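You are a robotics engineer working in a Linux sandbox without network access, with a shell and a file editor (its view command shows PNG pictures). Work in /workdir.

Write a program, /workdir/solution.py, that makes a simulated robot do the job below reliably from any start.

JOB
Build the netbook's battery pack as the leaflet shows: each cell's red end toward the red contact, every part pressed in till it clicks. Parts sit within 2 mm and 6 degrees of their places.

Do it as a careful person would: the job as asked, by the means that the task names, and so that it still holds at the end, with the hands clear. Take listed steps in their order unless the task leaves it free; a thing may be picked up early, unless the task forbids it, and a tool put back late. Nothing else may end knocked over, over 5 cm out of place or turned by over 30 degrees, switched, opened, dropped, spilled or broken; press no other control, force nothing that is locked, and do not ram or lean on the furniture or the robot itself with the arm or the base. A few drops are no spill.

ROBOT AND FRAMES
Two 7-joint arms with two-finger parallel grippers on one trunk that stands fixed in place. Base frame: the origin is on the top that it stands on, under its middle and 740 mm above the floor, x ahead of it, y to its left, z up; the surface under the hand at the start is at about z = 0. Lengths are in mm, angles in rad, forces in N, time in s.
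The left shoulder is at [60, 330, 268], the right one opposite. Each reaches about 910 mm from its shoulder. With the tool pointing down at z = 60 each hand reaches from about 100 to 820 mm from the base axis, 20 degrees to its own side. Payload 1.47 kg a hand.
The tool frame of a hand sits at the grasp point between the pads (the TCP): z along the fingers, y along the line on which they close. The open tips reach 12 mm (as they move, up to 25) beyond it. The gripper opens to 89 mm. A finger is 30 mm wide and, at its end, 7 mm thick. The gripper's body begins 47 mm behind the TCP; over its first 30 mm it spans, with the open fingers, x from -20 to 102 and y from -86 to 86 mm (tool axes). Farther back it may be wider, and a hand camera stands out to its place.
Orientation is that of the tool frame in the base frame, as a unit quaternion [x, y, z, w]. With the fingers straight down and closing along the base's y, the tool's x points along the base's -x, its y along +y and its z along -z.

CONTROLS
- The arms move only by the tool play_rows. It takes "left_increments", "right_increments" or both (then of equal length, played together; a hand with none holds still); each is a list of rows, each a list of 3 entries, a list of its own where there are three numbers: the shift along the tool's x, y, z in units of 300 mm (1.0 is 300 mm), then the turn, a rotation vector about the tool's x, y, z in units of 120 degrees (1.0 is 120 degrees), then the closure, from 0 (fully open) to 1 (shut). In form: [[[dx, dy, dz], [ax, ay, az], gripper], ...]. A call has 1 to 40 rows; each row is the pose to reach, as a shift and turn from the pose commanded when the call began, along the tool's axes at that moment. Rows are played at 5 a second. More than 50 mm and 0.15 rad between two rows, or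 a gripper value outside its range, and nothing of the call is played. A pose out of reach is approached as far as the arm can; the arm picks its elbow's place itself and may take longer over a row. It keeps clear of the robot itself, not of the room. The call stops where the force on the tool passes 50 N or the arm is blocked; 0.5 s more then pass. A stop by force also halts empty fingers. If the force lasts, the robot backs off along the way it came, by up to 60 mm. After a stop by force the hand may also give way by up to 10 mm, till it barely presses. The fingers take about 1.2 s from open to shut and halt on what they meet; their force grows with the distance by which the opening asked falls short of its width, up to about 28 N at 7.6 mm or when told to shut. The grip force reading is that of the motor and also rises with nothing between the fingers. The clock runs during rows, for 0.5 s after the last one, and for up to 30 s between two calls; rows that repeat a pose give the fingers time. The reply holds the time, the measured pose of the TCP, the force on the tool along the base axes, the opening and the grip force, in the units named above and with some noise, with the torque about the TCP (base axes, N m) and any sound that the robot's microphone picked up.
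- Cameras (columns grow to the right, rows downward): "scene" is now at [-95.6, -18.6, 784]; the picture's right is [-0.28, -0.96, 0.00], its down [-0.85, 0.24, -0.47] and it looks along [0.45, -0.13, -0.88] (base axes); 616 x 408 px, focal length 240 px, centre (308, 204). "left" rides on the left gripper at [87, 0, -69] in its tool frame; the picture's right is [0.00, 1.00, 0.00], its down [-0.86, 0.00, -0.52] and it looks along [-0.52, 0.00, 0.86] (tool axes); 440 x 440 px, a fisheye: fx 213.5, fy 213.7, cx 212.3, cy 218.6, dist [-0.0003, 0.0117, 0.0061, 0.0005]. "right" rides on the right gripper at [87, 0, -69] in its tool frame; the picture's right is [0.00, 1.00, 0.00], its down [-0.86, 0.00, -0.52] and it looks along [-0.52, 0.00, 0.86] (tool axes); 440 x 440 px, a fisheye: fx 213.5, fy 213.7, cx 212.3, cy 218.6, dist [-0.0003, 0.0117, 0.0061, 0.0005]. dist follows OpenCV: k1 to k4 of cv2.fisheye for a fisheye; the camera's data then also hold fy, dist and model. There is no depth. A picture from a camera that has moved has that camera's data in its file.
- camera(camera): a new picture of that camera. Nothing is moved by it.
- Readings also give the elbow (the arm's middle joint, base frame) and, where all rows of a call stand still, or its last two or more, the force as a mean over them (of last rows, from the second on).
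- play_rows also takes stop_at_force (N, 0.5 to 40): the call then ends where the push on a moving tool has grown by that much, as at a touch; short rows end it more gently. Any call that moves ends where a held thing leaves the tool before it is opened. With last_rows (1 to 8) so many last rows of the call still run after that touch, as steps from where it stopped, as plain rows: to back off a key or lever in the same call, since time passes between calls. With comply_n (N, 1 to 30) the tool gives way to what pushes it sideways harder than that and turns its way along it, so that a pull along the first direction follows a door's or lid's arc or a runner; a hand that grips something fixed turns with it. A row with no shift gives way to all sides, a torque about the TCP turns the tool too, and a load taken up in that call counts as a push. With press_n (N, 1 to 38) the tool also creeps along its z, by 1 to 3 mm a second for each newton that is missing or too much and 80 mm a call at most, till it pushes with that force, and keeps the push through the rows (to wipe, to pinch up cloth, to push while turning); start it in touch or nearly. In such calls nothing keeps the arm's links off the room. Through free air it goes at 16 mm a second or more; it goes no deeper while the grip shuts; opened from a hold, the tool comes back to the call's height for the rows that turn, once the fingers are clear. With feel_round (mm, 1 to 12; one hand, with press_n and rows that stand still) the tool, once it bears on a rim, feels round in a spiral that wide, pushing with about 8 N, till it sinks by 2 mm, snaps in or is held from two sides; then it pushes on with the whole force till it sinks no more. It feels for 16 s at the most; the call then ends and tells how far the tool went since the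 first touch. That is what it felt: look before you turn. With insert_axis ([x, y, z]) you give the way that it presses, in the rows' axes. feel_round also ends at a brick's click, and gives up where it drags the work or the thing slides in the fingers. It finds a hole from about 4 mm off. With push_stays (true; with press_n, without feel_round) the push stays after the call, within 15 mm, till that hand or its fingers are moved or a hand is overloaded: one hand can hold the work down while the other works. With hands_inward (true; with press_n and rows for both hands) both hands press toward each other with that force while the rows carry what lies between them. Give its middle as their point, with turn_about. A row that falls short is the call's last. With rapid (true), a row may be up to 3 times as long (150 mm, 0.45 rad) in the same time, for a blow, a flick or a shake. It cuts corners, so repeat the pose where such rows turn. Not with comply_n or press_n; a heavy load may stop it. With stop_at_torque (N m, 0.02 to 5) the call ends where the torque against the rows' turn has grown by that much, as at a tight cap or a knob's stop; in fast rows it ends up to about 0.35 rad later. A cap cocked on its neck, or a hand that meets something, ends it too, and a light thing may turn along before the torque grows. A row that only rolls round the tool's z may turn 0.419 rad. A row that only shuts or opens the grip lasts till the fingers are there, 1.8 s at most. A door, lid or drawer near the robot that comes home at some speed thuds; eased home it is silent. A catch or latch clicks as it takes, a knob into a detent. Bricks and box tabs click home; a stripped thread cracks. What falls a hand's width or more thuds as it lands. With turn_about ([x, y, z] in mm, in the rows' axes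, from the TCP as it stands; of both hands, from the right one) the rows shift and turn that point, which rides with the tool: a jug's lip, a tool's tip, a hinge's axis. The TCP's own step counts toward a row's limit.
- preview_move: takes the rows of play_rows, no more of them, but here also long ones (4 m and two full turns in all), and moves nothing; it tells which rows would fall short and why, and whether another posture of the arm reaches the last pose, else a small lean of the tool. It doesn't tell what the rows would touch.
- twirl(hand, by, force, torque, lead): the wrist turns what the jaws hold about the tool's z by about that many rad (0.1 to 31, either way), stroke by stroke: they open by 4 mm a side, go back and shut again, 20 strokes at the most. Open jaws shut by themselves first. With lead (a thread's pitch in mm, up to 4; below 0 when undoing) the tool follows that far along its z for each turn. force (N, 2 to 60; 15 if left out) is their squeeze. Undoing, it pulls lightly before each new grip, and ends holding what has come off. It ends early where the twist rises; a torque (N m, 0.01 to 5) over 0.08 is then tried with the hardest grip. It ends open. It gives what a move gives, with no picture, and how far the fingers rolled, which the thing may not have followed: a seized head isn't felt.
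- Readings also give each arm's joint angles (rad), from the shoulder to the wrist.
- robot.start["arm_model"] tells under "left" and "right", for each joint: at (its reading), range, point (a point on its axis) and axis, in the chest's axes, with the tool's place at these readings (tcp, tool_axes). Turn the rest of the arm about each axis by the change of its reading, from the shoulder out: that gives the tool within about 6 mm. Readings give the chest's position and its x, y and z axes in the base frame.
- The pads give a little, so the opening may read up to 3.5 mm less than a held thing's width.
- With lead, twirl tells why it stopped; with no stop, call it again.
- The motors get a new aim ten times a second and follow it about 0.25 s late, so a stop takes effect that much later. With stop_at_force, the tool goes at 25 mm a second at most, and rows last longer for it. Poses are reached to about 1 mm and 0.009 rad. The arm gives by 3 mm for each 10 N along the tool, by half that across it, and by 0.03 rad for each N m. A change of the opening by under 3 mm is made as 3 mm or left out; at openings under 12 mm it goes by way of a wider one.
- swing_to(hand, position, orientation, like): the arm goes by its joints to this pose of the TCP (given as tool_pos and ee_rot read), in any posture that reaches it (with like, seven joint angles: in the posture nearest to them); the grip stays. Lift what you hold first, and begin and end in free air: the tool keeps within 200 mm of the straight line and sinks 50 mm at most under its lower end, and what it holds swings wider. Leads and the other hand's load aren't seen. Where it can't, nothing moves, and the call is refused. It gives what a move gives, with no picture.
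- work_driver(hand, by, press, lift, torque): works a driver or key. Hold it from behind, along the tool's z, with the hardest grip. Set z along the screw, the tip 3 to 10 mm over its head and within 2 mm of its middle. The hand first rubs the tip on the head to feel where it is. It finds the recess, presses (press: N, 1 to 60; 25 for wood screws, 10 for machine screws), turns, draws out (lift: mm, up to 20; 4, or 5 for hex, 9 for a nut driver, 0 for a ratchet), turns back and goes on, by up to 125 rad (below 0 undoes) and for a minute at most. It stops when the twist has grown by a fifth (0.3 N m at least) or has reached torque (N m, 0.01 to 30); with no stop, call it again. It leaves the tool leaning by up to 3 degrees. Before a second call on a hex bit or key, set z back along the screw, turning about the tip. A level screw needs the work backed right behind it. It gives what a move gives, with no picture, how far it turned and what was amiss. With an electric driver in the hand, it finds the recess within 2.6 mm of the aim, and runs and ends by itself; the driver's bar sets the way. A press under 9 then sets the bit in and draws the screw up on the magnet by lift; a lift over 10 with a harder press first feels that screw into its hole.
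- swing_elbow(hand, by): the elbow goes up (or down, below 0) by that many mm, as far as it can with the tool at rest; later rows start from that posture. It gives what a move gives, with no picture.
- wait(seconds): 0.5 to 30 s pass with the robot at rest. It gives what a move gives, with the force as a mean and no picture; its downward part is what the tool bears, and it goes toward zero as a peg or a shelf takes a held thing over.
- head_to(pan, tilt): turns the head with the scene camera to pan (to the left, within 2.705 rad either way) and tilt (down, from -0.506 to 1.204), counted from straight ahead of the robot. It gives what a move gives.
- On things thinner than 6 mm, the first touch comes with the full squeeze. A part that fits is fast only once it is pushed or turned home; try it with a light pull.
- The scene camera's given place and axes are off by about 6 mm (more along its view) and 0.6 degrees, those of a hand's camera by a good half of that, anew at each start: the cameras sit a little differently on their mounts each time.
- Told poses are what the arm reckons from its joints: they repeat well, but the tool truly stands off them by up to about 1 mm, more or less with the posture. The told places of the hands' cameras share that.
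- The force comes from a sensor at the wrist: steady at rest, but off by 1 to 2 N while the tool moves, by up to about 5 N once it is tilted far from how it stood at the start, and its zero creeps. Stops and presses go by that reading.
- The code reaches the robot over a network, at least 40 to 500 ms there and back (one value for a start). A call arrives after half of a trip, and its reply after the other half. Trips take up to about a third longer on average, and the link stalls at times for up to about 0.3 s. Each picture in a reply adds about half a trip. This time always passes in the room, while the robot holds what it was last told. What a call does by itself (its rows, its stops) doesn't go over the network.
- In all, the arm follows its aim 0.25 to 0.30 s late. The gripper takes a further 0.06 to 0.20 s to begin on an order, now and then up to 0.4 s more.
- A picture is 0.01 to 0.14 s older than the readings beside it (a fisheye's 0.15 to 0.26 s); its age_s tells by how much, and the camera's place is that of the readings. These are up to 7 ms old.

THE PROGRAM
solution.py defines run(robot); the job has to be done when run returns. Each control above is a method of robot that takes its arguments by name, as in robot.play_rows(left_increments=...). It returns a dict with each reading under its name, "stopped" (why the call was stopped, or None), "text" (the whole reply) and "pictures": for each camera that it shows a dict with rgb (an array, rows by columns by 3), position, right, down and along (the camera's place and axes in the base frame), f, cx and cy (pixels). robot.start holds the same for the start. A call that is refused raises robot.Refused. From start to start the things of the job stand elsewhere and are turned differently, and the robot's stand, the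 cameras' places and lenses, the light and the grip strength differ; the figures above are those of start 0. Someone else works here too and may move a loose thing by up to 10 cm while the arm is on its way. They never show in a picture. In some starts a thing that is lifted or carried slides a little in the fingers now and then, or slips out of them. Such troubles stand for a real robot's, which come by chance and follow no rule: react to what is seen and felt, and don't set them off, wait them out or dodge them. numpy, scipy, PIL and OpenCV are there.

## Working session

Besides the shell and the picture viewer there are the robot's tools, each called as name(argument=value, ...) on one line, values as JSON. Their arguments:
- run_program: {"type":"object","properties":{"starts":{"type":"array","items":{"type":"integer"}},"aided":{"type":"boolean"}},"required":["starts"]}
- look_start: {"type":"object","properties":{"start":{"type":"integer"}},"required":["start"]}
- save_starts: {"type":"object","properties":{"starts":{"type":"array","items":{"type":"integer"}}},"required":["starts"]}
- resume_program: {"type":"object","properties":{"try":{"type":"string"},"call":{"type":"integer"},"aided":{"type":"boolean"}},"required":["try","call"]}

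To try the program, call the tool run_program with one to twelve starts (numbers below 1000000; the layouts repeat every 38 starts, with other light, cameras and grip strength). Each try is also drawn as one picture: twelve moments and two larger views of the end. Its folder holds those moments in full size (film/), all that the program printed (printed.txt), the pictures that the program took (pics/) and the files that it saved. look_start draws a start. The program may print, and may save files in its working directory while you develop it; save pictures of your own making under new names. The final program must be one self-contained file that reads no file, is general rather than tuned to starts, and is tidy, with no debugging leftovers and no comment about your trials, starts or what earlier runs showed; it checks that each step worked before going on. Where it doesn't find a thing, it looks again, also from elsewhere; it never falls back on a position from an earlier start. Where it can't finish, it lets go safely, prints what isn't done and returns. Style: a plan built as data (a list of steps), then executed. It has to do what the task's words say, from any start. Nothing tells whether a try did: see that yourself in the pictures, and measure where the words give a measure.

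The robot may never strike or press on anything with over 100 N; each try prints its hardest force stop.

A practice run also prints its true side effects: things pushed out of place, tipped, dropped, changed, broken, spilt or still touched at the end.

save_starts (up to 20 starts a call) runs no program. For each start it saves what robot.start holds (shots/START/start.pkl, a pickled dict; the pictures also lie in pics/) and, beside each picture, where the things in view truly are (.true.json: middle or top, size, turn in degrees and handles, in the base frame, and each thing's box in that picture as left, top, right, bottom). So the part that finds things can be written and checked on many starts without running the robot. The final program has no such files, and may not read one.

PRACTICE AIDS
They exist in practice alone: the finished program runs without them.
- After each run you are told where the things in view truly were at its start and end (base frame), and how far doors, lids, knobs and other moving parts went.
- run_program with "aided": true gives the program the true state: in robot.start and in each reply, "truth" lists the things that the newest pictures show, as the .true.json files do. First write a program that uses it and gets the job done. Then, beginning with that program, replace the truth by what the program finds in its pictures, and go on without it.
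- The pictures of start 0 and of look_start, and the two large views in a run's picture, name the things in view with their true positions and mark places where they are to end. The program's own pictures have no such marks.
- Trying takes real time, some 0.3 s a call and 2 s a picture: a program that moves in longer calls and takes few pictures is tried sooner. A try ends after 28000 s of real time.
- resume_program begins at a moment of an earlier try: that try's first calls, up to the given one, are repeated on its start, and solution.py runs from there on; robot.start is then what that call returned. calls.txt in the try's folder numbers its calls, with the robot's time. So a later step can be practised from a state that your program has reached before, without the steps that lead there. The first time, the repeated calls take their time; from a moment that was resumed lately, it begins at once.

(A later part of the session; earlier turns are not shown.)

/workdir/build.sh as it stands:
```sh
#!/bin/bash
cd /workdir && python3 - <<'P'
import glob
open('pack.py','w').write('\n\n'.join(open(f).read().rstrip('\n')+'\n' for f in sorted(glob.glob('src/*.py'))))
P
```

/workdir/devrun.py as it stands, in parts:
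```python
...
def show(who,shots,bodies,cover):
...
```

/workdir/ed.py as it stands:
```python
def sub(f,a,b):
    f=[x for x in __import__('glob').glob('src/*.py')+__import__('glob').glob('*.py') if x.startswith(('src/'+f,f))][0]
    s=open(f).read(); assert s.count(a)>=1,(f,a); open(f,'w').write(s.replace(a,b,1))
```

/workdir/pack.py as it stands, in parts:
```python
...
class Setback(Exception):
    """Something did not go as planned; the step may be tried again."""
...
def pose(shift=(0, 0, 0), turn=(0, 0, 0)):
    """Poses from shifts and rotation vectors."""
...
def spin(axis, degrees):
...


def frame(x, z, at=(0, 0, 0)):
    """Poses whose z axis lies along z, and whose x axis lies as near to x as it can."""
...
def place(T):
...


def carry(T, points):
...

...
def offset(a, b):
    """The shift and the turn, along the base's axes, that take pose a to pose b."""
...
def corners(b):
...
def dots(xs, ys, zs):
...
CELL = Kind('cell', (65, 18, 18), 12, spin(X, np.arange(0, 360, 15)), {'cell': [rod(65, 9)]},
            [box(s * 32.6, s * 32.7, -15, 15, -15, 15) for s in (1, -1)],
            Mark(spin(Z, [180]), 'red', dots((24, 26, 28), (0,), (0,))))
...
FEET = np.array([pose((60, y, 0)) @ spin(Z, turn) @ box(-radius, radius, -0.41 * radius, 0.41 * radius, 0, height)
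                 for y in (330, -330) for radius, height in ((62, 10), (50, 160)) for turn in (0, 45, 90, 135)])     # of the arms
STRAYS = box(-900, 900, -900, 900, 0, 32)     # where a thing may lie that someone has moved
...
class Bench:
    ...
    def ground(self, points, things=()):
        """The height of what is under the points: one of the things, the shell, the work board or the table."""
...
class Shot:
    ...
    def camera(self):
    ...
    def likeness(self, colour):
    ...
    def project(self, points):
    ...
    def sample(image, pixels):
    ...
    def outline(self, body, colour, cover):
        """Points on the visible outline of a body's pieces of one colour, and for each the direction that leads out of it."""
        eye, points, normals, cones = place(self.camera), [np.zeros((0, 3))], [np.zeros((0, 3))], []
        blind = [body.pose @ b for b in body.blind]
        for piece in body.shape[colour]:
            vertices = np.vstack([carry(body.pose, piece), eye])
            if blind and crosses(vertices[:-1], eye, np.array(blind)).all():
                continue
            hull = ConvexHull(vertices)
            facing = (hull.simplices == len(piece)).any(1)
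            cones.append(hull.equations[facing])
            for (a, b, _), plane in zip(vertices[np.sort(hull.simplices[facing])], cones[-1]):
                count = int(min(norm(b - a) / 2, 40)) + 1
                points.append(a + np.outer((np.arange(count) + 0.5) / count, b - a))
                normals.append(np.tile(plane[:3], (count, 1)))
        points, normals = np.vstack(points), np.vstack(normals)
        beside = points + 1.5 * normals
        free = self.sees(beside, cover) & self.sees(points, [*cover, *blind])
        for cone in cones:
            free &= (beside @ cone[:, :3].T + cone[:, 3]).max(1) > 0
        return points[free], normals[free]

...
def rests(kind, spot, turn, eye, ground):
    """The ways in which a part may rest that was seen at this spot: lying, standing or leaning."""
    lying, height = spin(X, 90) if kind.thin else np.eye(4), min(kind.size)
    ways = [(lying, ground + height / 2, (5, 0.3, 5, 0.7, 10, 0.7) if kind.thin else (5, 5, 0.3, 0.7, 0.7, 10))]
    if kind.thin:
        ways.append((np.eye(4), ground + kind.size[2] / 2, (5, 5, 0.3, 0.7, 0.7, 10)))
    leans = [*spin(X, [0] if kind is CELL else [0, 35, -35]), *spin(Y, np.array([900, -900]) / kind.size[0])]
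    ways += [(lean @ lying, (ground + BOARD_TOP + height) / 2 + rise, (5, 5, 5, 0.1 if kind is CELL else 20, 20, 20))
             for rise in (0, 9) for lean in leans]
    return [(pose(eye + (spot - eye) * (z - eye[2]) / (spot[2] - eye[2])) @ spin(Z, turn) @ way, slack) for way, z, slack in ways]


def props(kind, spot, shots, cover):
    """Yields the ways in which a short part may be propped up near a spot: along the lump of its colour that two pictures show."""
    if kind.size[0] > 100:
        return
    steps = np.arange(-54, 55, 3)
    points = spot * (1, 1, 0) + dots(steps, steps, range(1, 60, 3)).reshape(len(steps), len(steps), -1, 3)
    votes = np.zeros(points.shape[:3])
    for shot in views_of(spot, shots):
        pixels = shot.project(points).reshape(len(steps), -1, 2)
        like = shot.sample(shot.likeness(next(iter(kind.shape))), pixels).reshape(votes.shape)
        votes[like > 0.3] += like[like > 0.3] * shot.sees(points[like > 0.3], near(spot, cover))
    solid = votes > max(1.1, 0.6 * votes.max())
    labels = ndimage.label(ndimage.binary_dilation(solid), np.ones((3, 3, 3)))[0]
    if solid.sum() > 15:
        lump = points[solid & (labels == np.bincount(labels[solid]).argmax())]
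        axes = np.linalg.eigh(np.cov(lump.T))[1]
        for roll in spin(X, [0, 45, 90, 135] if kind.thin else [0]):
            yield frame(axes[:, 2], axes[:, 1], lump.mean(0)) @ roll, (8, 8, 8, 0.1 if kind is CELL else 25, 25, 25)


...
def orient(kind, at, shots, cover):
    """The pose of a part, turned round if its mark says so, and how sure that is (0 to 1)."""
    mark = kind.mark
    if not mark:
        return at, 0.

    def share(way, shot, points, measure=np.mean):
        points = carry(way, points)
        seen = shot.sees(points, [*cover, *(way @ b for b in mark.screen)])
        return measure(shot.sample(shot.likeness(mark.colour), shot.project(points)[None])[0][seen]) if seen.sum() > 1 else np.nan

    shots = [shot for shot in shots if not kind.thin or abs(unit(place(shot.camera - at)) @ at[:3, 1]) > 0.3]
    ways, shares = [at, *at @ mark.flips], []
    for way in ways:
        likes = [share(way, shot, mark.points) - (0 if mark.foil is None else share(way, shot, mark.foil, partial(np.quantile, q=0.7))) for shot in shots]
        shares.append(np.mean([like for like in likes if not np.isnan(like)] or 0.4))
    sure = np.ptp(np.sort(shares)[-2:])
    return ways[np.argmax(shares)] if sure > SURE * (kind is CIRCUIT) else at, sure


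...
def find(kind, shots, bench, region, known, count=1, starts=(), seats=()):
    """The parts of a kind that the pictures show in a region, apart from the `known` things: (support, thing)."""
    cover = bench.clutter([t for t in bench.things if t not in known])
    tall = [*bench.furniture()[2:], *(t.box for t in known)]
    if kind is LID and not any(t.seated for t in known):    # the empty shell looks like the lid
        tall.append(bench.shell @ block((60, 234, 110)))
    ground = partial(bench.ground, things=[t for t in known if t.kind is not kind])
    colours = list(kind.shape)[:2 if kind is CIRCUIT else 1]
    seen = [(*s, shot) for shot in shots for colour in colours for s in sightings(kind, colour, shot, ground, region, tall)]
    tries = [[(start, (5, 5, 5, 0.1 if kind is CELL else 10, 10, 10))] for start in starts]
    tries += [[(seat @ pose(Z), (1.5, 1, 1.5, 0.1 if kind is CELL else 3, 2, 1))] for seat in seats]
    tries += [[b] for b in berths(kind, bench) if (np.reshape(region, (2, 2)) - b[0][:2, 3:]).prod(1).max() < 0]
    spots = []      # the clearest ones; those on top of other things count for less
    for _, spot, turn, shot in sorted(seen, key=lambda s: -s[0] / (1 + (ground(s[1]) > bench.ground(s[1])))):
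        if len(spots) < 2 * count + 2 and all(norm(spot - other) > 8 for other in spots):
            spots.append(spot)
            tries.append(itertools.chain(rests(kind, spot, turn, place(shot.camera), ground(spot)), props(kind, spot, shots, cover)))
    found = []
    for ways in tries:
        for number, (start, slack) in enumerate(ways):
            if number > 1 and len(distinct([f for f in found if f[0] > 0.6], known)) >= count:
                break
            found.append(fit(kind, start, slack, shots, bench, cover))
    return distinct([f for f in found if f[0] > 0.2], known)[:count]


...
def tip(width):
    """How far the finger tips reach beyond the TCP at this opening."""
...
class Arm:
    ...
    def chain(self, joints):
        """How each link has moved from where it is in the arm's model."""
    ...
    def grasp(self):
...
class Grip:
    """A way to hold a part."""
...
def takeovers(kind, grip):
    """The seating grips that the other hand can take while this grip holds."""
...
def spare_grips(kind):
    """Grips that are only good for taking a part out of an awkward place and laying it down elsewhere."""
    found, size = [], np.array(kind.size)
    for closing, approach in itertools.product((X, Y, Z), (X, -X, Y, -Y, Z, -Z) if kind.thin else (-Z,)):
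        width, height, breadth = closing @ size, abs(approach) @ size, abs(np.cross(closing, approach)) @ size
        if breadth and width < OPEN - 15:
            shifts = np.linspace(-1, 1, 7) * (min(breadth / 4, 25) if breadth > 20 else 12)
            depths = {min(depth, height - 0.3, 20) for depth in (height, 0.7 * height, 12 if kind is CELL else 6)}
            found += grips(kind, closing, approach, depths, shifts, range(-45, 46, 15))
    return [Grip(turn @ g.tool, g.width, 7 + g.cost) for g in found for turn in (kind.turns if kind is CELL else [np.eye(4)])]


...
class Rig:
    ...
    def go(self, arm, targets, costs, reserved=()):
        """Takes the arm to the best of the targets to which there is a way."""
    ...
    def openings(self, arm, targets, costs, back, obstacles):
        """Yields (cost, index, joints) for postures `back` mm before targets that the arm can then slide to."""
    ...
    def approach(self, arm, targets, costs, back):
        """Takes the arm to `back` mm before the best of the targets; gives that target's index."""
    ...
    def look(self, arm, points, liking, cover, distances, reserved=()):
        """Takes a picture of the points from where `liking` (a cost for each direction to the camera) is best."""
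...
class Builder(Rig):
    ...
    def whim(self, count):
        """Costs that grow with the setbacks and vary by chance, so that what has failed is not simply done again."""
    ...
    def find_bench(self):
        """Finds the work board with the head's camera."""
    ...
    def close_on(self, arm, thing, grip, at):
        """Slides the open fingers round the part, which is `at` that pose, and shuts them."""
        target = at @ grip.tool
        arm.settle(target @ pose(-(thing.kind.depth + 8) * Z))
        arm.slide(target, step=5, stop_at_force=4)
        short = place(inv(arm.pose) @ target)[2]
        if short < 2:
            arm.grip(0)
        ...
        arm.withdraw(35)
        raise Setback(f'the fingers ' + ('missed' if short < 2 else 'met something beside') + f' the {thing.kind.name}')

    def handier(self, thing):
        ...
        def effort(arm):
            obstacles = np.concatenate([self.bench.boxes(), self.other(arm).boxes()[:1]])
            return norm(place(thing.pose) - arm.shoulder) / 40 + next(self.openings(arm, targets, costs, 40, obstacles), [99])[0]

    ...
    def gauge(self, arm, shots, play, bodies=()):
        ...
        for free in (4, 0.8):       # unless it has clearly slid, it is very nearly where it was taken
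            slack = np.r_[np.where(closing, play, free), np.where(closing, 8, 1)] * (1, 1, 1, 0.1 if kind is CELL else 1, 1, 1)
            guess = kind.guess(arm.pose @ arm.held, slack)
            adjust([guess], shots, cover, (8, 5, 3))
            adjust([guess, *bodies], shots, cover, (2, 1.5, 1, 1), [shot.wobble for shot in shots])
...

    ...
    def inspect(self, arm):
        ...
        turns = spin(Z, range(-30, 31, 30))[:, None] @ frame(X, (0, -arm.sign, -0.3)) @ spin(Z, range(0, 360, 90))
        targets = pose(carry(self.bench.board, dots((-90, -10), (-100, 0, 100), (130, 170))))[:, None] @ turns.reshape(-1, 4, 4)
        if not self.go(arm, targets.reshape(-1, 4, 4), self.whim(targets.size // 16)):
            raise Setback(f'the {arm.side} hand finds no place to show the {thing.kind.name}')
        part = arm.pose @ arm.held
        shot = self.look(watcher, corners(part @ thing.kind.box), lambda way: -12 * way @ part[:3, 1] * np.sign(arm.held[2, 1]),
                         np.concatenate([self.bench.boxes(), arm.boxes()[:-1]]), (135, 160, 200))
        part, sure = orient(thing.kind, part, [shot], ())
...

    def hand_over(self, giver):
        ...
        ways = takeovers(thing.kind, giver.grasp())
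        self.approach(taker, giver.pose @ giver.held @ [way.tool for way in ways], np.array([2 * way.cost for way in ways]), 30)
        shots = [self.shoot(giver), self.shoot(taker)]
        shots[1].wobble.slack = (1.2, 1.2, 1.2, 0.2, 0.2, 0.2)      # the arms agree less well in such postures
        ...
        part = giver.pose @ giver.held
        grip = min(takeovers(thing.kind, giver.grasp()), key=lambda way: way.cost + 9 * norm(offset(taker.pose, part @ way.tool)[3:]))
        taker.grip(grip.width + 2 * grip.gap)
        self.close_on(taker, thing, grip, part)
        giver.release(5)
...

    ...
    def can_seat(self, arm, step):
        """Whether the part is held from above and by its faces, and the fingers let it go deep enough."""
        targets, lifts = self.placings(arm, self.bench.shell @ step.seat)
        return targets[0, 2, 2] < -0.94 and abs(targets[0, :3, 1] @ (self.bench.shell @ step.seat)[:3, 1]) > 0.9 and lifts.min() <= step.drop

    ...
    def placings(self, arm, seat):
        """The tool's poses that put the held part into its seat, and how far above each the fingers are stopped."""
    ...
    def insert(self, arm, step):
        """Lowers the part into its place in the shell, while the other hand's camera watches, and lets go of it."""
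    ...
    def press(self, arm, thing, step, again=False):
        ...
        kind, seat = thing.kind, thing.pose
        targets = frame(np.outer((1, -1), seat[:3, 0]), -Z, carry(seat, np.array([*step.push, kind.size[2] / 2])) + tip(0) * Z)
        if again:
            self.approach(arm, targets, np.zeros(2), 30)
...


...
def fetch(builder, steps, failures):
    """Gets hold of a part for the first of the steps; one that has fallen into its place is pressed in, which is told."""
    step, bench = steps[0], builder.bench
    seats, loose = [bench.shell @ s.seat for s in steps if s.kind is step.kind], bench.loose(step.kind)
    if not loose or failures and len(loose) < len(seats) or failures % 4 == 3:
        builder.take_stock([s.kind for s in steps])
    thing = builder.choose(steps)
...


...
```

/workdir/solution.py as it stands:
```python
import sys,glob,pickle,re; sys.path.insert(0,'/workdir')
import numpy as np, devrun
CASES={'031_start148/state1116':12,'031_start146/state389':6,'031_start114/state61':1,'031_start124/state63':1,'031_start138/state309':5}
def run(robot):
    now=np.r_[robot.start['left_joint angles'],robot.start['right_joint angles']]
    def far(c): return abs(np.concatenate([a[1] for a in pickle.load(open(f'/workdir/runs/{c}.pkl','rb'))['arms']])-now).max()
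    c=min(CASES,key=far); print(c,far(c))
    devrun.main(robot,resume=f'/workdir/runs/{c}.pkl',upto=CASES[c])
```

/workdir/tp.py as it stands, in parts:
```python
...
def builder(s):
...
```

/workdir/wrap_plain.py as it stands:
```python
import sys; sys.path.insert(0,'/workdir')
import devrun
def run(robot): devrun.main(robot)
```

```bash
cd /workdir && cat > /tmp/e.py <<'P'
import sys; sys.path.insert(0,'/workdir')
from ed import sub
sub('20',"""                 for y in (330, -330) for radius, height in ((62, 10), (50, 160)) for turn in (0, 45, 90, 135)])     # of the arms""",
"""                 for y in (330, -330) for radius, height in ((62, 10), (50, 160))      # the round bases of the arms
                 for turn in (0, 45, 90, 135)])""")
sub('30','''Points on the visible outline of a body's pieces of one colour, and for each the direction that leads out of it.''','''Points on the visible outline of a body's pieces of one colour, each with the direction that leads out.''')
sub('30',"""    return [(pose(eye + (spot - eye) * (z - eye[2]) / (spot[2] - eye[2])) @ spin(Z, turn) @ way, slack) for way, z, slack in ways]""",
"""    sight = (spot - eye) / (spot[2] - eye[2])
    return [(pose(eye + sight * (z - eye[2])) @ spin(Z, turn) @ way, slack) for way, z, slack in ways]""")
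sub('30','''Yields the ways in which a short part may be propped up near a spot: along the lump of its colour that two pictures show.''',
'''Yields the ways in which a short part may be propped up near a spot: along the lump of its colour there.''')
sub('30',"""        return measure(shot.sample(shot.likeness(mark.colour), shot.project(points)[None])[0][seen]) if seen.sum() > 1 else np.nan
""","""        likes = shot.sample(shot.likeness(mark.colour), shot.project(points)[None])[0]
        return measure(likes[seen]) if seen.sum() > 1 else np.nan

    def contrast(way, shot):
        foil = 0 if mark.foil is None else share(way, shot, mark.foil, partial(np.quantile, q=0.7))
        return share(way, shot, mark.points) - foil
""")
sub('30',"""        likes = [share(way, shot, mark.points) - (0 if mark.foil is None else share(way, shot, mark.foil, partial(np.quantile, q=0.7))) for shot in shots]
""","""        likes = [contrast(way, shot) for shot in shots]
""")
sub('30',"""            tries.append(itertools.chain(rests(kind, spot, turn, place(shot.camera), ground(spot)), props(kind, spot, shots, cover)))""",
"""            tries.append(itertools.chain(rests(kind, spot, turn, place(shot.camera), ground(spot)),
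                                         props(kind, spot, shots, cover)))""")
sub('45',"""    return [Grip(turn @ g.tool, g.width, 7 + g.cost) for g in found for turn in (kind.turns if kind is CELL else [np.eye(4)])]""",
"""    turns = kind.turns if kind is CELL else [np.eye(4)]
    return [Grip(turn @ g.tool, g.width, 7 + g.cost) for g in found for turn in turns]""")
sub('60',"""            return norm(place(thing.pose) - arm.shoulder) / 40 + next(self.openings(arm, targets, costs, 40, obstacles), [99])[0]""",
"""            best = next(self.openings(arm, targets, costs, 40, obstacles), [99])[0]
            return best + norm(place(thing.pose) - arm.shoulder) / 40""")
sub('60',"""            slack = np.r_[np.where(closing, play, free), np.where(closing, 8, 1)] * (1, 1, 1, 0.1 if kind is CELL else 1, 1, 1)
""","""            slack = np.r_[np.where(closing, play, free), np.where(closing, 8, 1)]
            slack[3] *= 0.1 if kind is CELL else 1
""")
sub('60',"""        targets = pose(carry(self.bench.board, dots((-90, -10), (-100, 0, 100), (130, 170))))[:, None] @ turns.reshape(-1, 4, 4)
        if not self.go(arm, targets.reshape(-1, 4, 4), self.whim(targets.size // 16)):""",
"""        places = carry(self.bench.board, dots((-90, -10), (-100, 0, 100), (130, 170)))
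        targets = (pose(places)[:, None] @ turns.reshape(-1, 4, 4)).reshape(-1, 4, 4)
        if not self.go(arm, targets, self.whim(len(targets))):""")
sub('60',"""        shot = self.look(watcher, corners(part @ thing.kind.box), lambda way: -12 * way @ part[:3, 1] * np.sign(arm.held[2, 1]),
""","""        face = part[:3, 1] * np.sign(arm.held[2, 1])
        shot = self.look(watcher, corners(part @ thing.kind.box), lambda way: -12 * way @ face,
""")
sub('60',"""        self.approach(taker, giver.pose @ giver.held @ [way.tool for way in ways], np.array([2 * way.cost for way in ways]), 30)
""","""        targets = giver.pose @ giver.held @ [way.tool for way in ways]
        self.approach(taker, targets, np.array([2 * way.cost for way in ways]), 30)
""")
sub('60',"""        grip = min(takeovers(thing.kind, giver.grasp()), key=lambda way: way.cost + 9 * norm(offset(taker.pose, part @ way.tool)[3:]))
""","""        grip = min(takeovers(thing.kind, giver.grasp()),
                   key=lambda way: way.cost + 9 * norm(offset(taker.pose, part @ way.tool)[3:]))
""")
sub('60',"""        targets, lifts = self.placings(arm, self.bench.shell @ step.seat)
        return targets[0, 2, 2] < -0.94 and abs(targets[0, :3, 1] @ (self.bench.shell @ step.seat)[:3, 1]) > 0.9 and lifts.min() <= step.drop""",
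"""        seat = self.bench.shell @ step.seat
        targets, lifts = self.placings(arm, seat)
        return targets[0, 2, 2] < -0.94 and abs(targets[0, :3, 1] @ seat[:3, 1]) > 0.9 and lifts.min() <= step.drop""")
sub('60',"""        targets = frame(np.outer((1, -1), seat[:3, 0]), -Z, carry(seat, np.array([*step.push, kind.size[2] / 2])) + tip(0) * Z)
""","""        spot = carry(seat, np.array([*step.push, kind.size[2] / 2]))
        targets = frame(np.outer((1, -1), seat[:3, 0]), -Z, spot + tip(0) * Z)
""")
sub('60',"""raise Setback(f'the fingers ' + (""","""raise Setback('the fingers ' + (""")
sub('70',"""    step, bench = steps[0], builder.bench
    seats, loose""","""    step, bench = steps[0], builder.bench
    if bench.board is None:
        builder.find_bench()
    seats, loose""")
sub('70','''    """Gets hold of a part for the first of the steps; one that has fallen into its place is pressed in, which is told."""''',
'''    """Gets hold of a part for the first of the steps; tells whether it lay in its place and is now pressed in instead."""''')
P
python3 /tmp/e.py && ./build.sh && python3 -c "import pack" && grep -n "def find_bench" -A3 pack.py | head
```

```text
1137:    def find_bench(self):
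1138-        """Finds the work board with the head's camera."""
1139-        picture = self.robot.start['pictures']['scene']
1140-        for pan in (0, 0.5, -0.5, None):
```

```bash
cd /workdir && cat > /tmp/e.py <<'P'
import sys; sys.path.insert(0,'/workdir')
from ed import sub
sub('70',"""    if bench.board is None:
        builder.find_bench()
""","")
sub('70',"""    builder.find_bench()
    while steps""","""    if not builder.find_bench():
        print('nothing is done: the work board is not to be seen')
        return
    while steps""")
sub('60','''        """Finds the work board with the head's camera."""''','''        """Looks for the work board with the head's camera; tells whether it is found."""''')
sub('60',"""     # it may stand to either side
                return
""","""     # it may stand to either side
                return True
""")
sub('60',"""        raise Setback('the work board is not to be seen')
""","""        return False
""")
sub('devrun',"""a.held,a.asked=h,k
""","""a.held,a.asked=h,k
            return True
""")
P
python3 /tmp/e.py && ./build.sh && python3 -c "import pack" && cp pack.py solution.py
```

```text
(no output)
```

run_program(starts=[157,158])

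```text
start 157: the program ran to its end; ended at 1292 s after 696 calls; force stops 0; side effects: none; picture: runs/038_start157/film.png
truly, at the start (base frame, mm): black contact middle [389.0, 150.0, 15.0], turned 88.0 degrees; link contact middle [339.0, 130.0, 15.0], turned 167.0 degrees; link contact middle [353.0, 312.0, 15.0], turned 155.0 degrees; red contact middle [299.0, 294.0, 15.0], turned 4.0 degrees; lithium cell middle [434.0, -192.0, 21.0], turned 175.0 degrees; lithium cell middle [442.0, -420.0, 21.0], turned 18.0 degrees; lithium cell middle [349.0, -240.0, 26.0], turned -90.0 degrees; lithium cell middle [304.0, -471.0, 9.0], turned 122.0 degrees; lithium cell middle [223.0, -197.0, 21.0], turned 122.0 degrees; lithium cell middle [192.0, -350.0, 21.0], turned 17.0 degrees; protection board middle [474.0, 302.0, 15.0], turned -86.0 degrees; blade connector middle [264.0, 145.0, 15.0], turned -150.0 degrees; battery lid middle [440.0, -45.0, 19.0], turned -90.0 degrees; battery shell middle [330.0, -45.0, 23.0], turned -90.0 degrees; green work board middle [340.0, -45.0, 10.0], turned -90.0 degrees; battery leaflet middle [610.0, -39.0, 133.0], turned -90.0 degrees
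truly, at the end (base frame, mm): black contact middle [336.0, 63.0, 24.0], turned -90.0 degrees; link contact middle [336.0, -80.0, 24.0], turned -90.0 degrees; link contact middle [336.0, -9.0, 24.0], turned 89.0 degrees; red contact middle [335.0, -152.0, 24.0], turned 90.0 degrees; lithium cell middle [324.0, -116.0, 23.0], turned -90.0 degrees; lithium cell middle [347.0, -45.0, 23.0], turned -90.0 degrees; lithium cell middle [347.0, -116.0, 23.0], turned -90.0 degrees; lithium cell middle [347.0, 27.0, 23.0], turned -90.0 degrees; lithium cell middle [325.0, 27.0, 23.0], turned -90.0 degrees; lithium cell middle [325.0, -45.0, 23.0], turned -90.0 degrees; battery lid middle [330.0, -45.0, 29.0], turned -90.0 degrees
protection board: pressed in
blade connector: pressed in
black contact: pressed in
red contact: pressed in
left link: pressed in
right link: pressed in
left back cell: the cell has been moved
left back cell: pressed in
middle back cell: pressed in
right back cell: pressed in
left front cell: pressed in
middle front cell: pressed in
right front cell: the cell slipped out of the right hand
right front cell: pressed in
lid: pressed in

start 158: the program ran to its end; ended at 1290 s after 692 calls; force stops 0; side effects: none; picture: runs/038_start158/film.png
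truly, at the start (base frame, mm): black contact middle [385.0, 155.0, 15.0], turned 71.0 degrees; link contact middle [361.0, 205.0, 15.0], turned -61.0 degrees; link contact middle [405.0, 302.0, 15.0], turned -107.0 degrees; red contact middle [357.0, 289.0, 15.0], turned -25.0 degrees; lithium cell middle [424.0, -190.0, 26.0], turned -90.0 degrees; lithium cell middle [472.0, -315.0, 21.0], turned -130.0 degrees; lithium cell middle [300.0, -168.0, 21.0], turned -51.0 degrees; lithium cell middle [342.0, -385.0, 18.0], turned 100.0 degrees; lithium cell middle [152.0, 11.0, 9.0], turned -14.0 degrees; lithium cell middle [212.0, -113.0, 21.0], turned -19.0 degrees; protection board middle [487.0, 378.0, 15.0], turned 112.0 degrees; blade connector middle [243.0, 107.0, 15.0], turned -142.0 degrees; battery lid middle [444.0, 21.0, 19.0], turned 93.0 degrees; battery shell middle [330.0, 5.0, 23.0], turned -90.0 degrees; green work board middle [340.0, 5.0, 10.0], turned -90.0 degrees; battery leaflet middle [609.0, 50.0, 133.0], turned -88.0 degrees
truly, at the end (base frame, mm): battery lid middle [330.0, 5.0, 29.0], turned -90.0 degrees
protection board: pressed in
blade connector: pressed in
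black contact: pressed in
red contact: the fingers missed the red contact
red contact: pressed in
left link: pressed in
right link: pressed in
left back cell: pressed in
middle back cell: pressed in
right back cell: pressed in
left front cell: pressed in
middle front cell: pressed in
right front cell: pressed in
lid: pressed in
```

View /workdir/runs/038_start158/film.png

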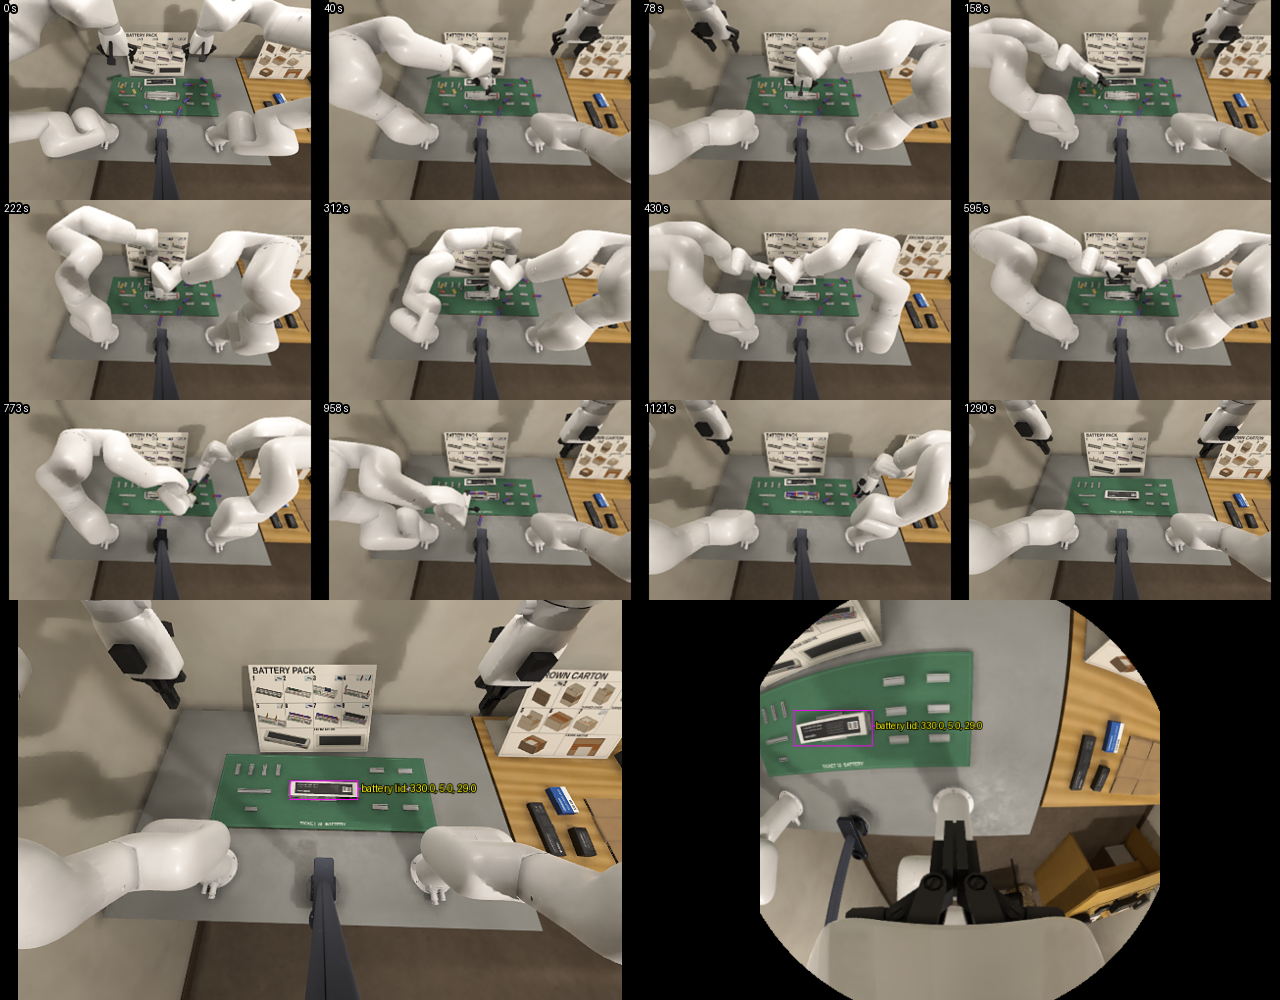

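```bash
cd /workdir && ls runs/038_start158 && tail -25 runs/038_start158/calls.txt | cut -c1-200; du -sh runs; df -h /workdir | tail -1
```

```text
calls.txt
film
film.png
pics
printed.txt
solution.py
667 1246.9 s play_rows
668 1249.0 s play_rows
669 1253.8 s swing_to
670 1257.0 s swing_to
671 1258.4 s wait
672 1258.7 s camera
673 1260.2 s wait
674 1260.5 s camera
675 1262.5 s play_rows
676 1263.7 s play_rows
677 1265.8 s play_rows
678 1267.5 s play_rows
679 1269.4 s play_rows
680 1271.5 s play_rows
681 1272.7 s play_rows
682 1274.4 s play_rows
683 1275.5 s play_rows
684 1276.8 s play_rows
685 1277.9 s play_rows
686 1279.0 s play_rows
687 1280.0 s play_rows
688 1281.1 s play_rows
689 1282.8 s play_rows
690 1286.7 s swing_to
691 1289.8 s swing_to
4.4G	runs
/dev/vda        252G  7.0G   75G   9% /
```

```bash
cd /workdir && cp wrap_plain.py solution.py
```

```text
(no output)
```

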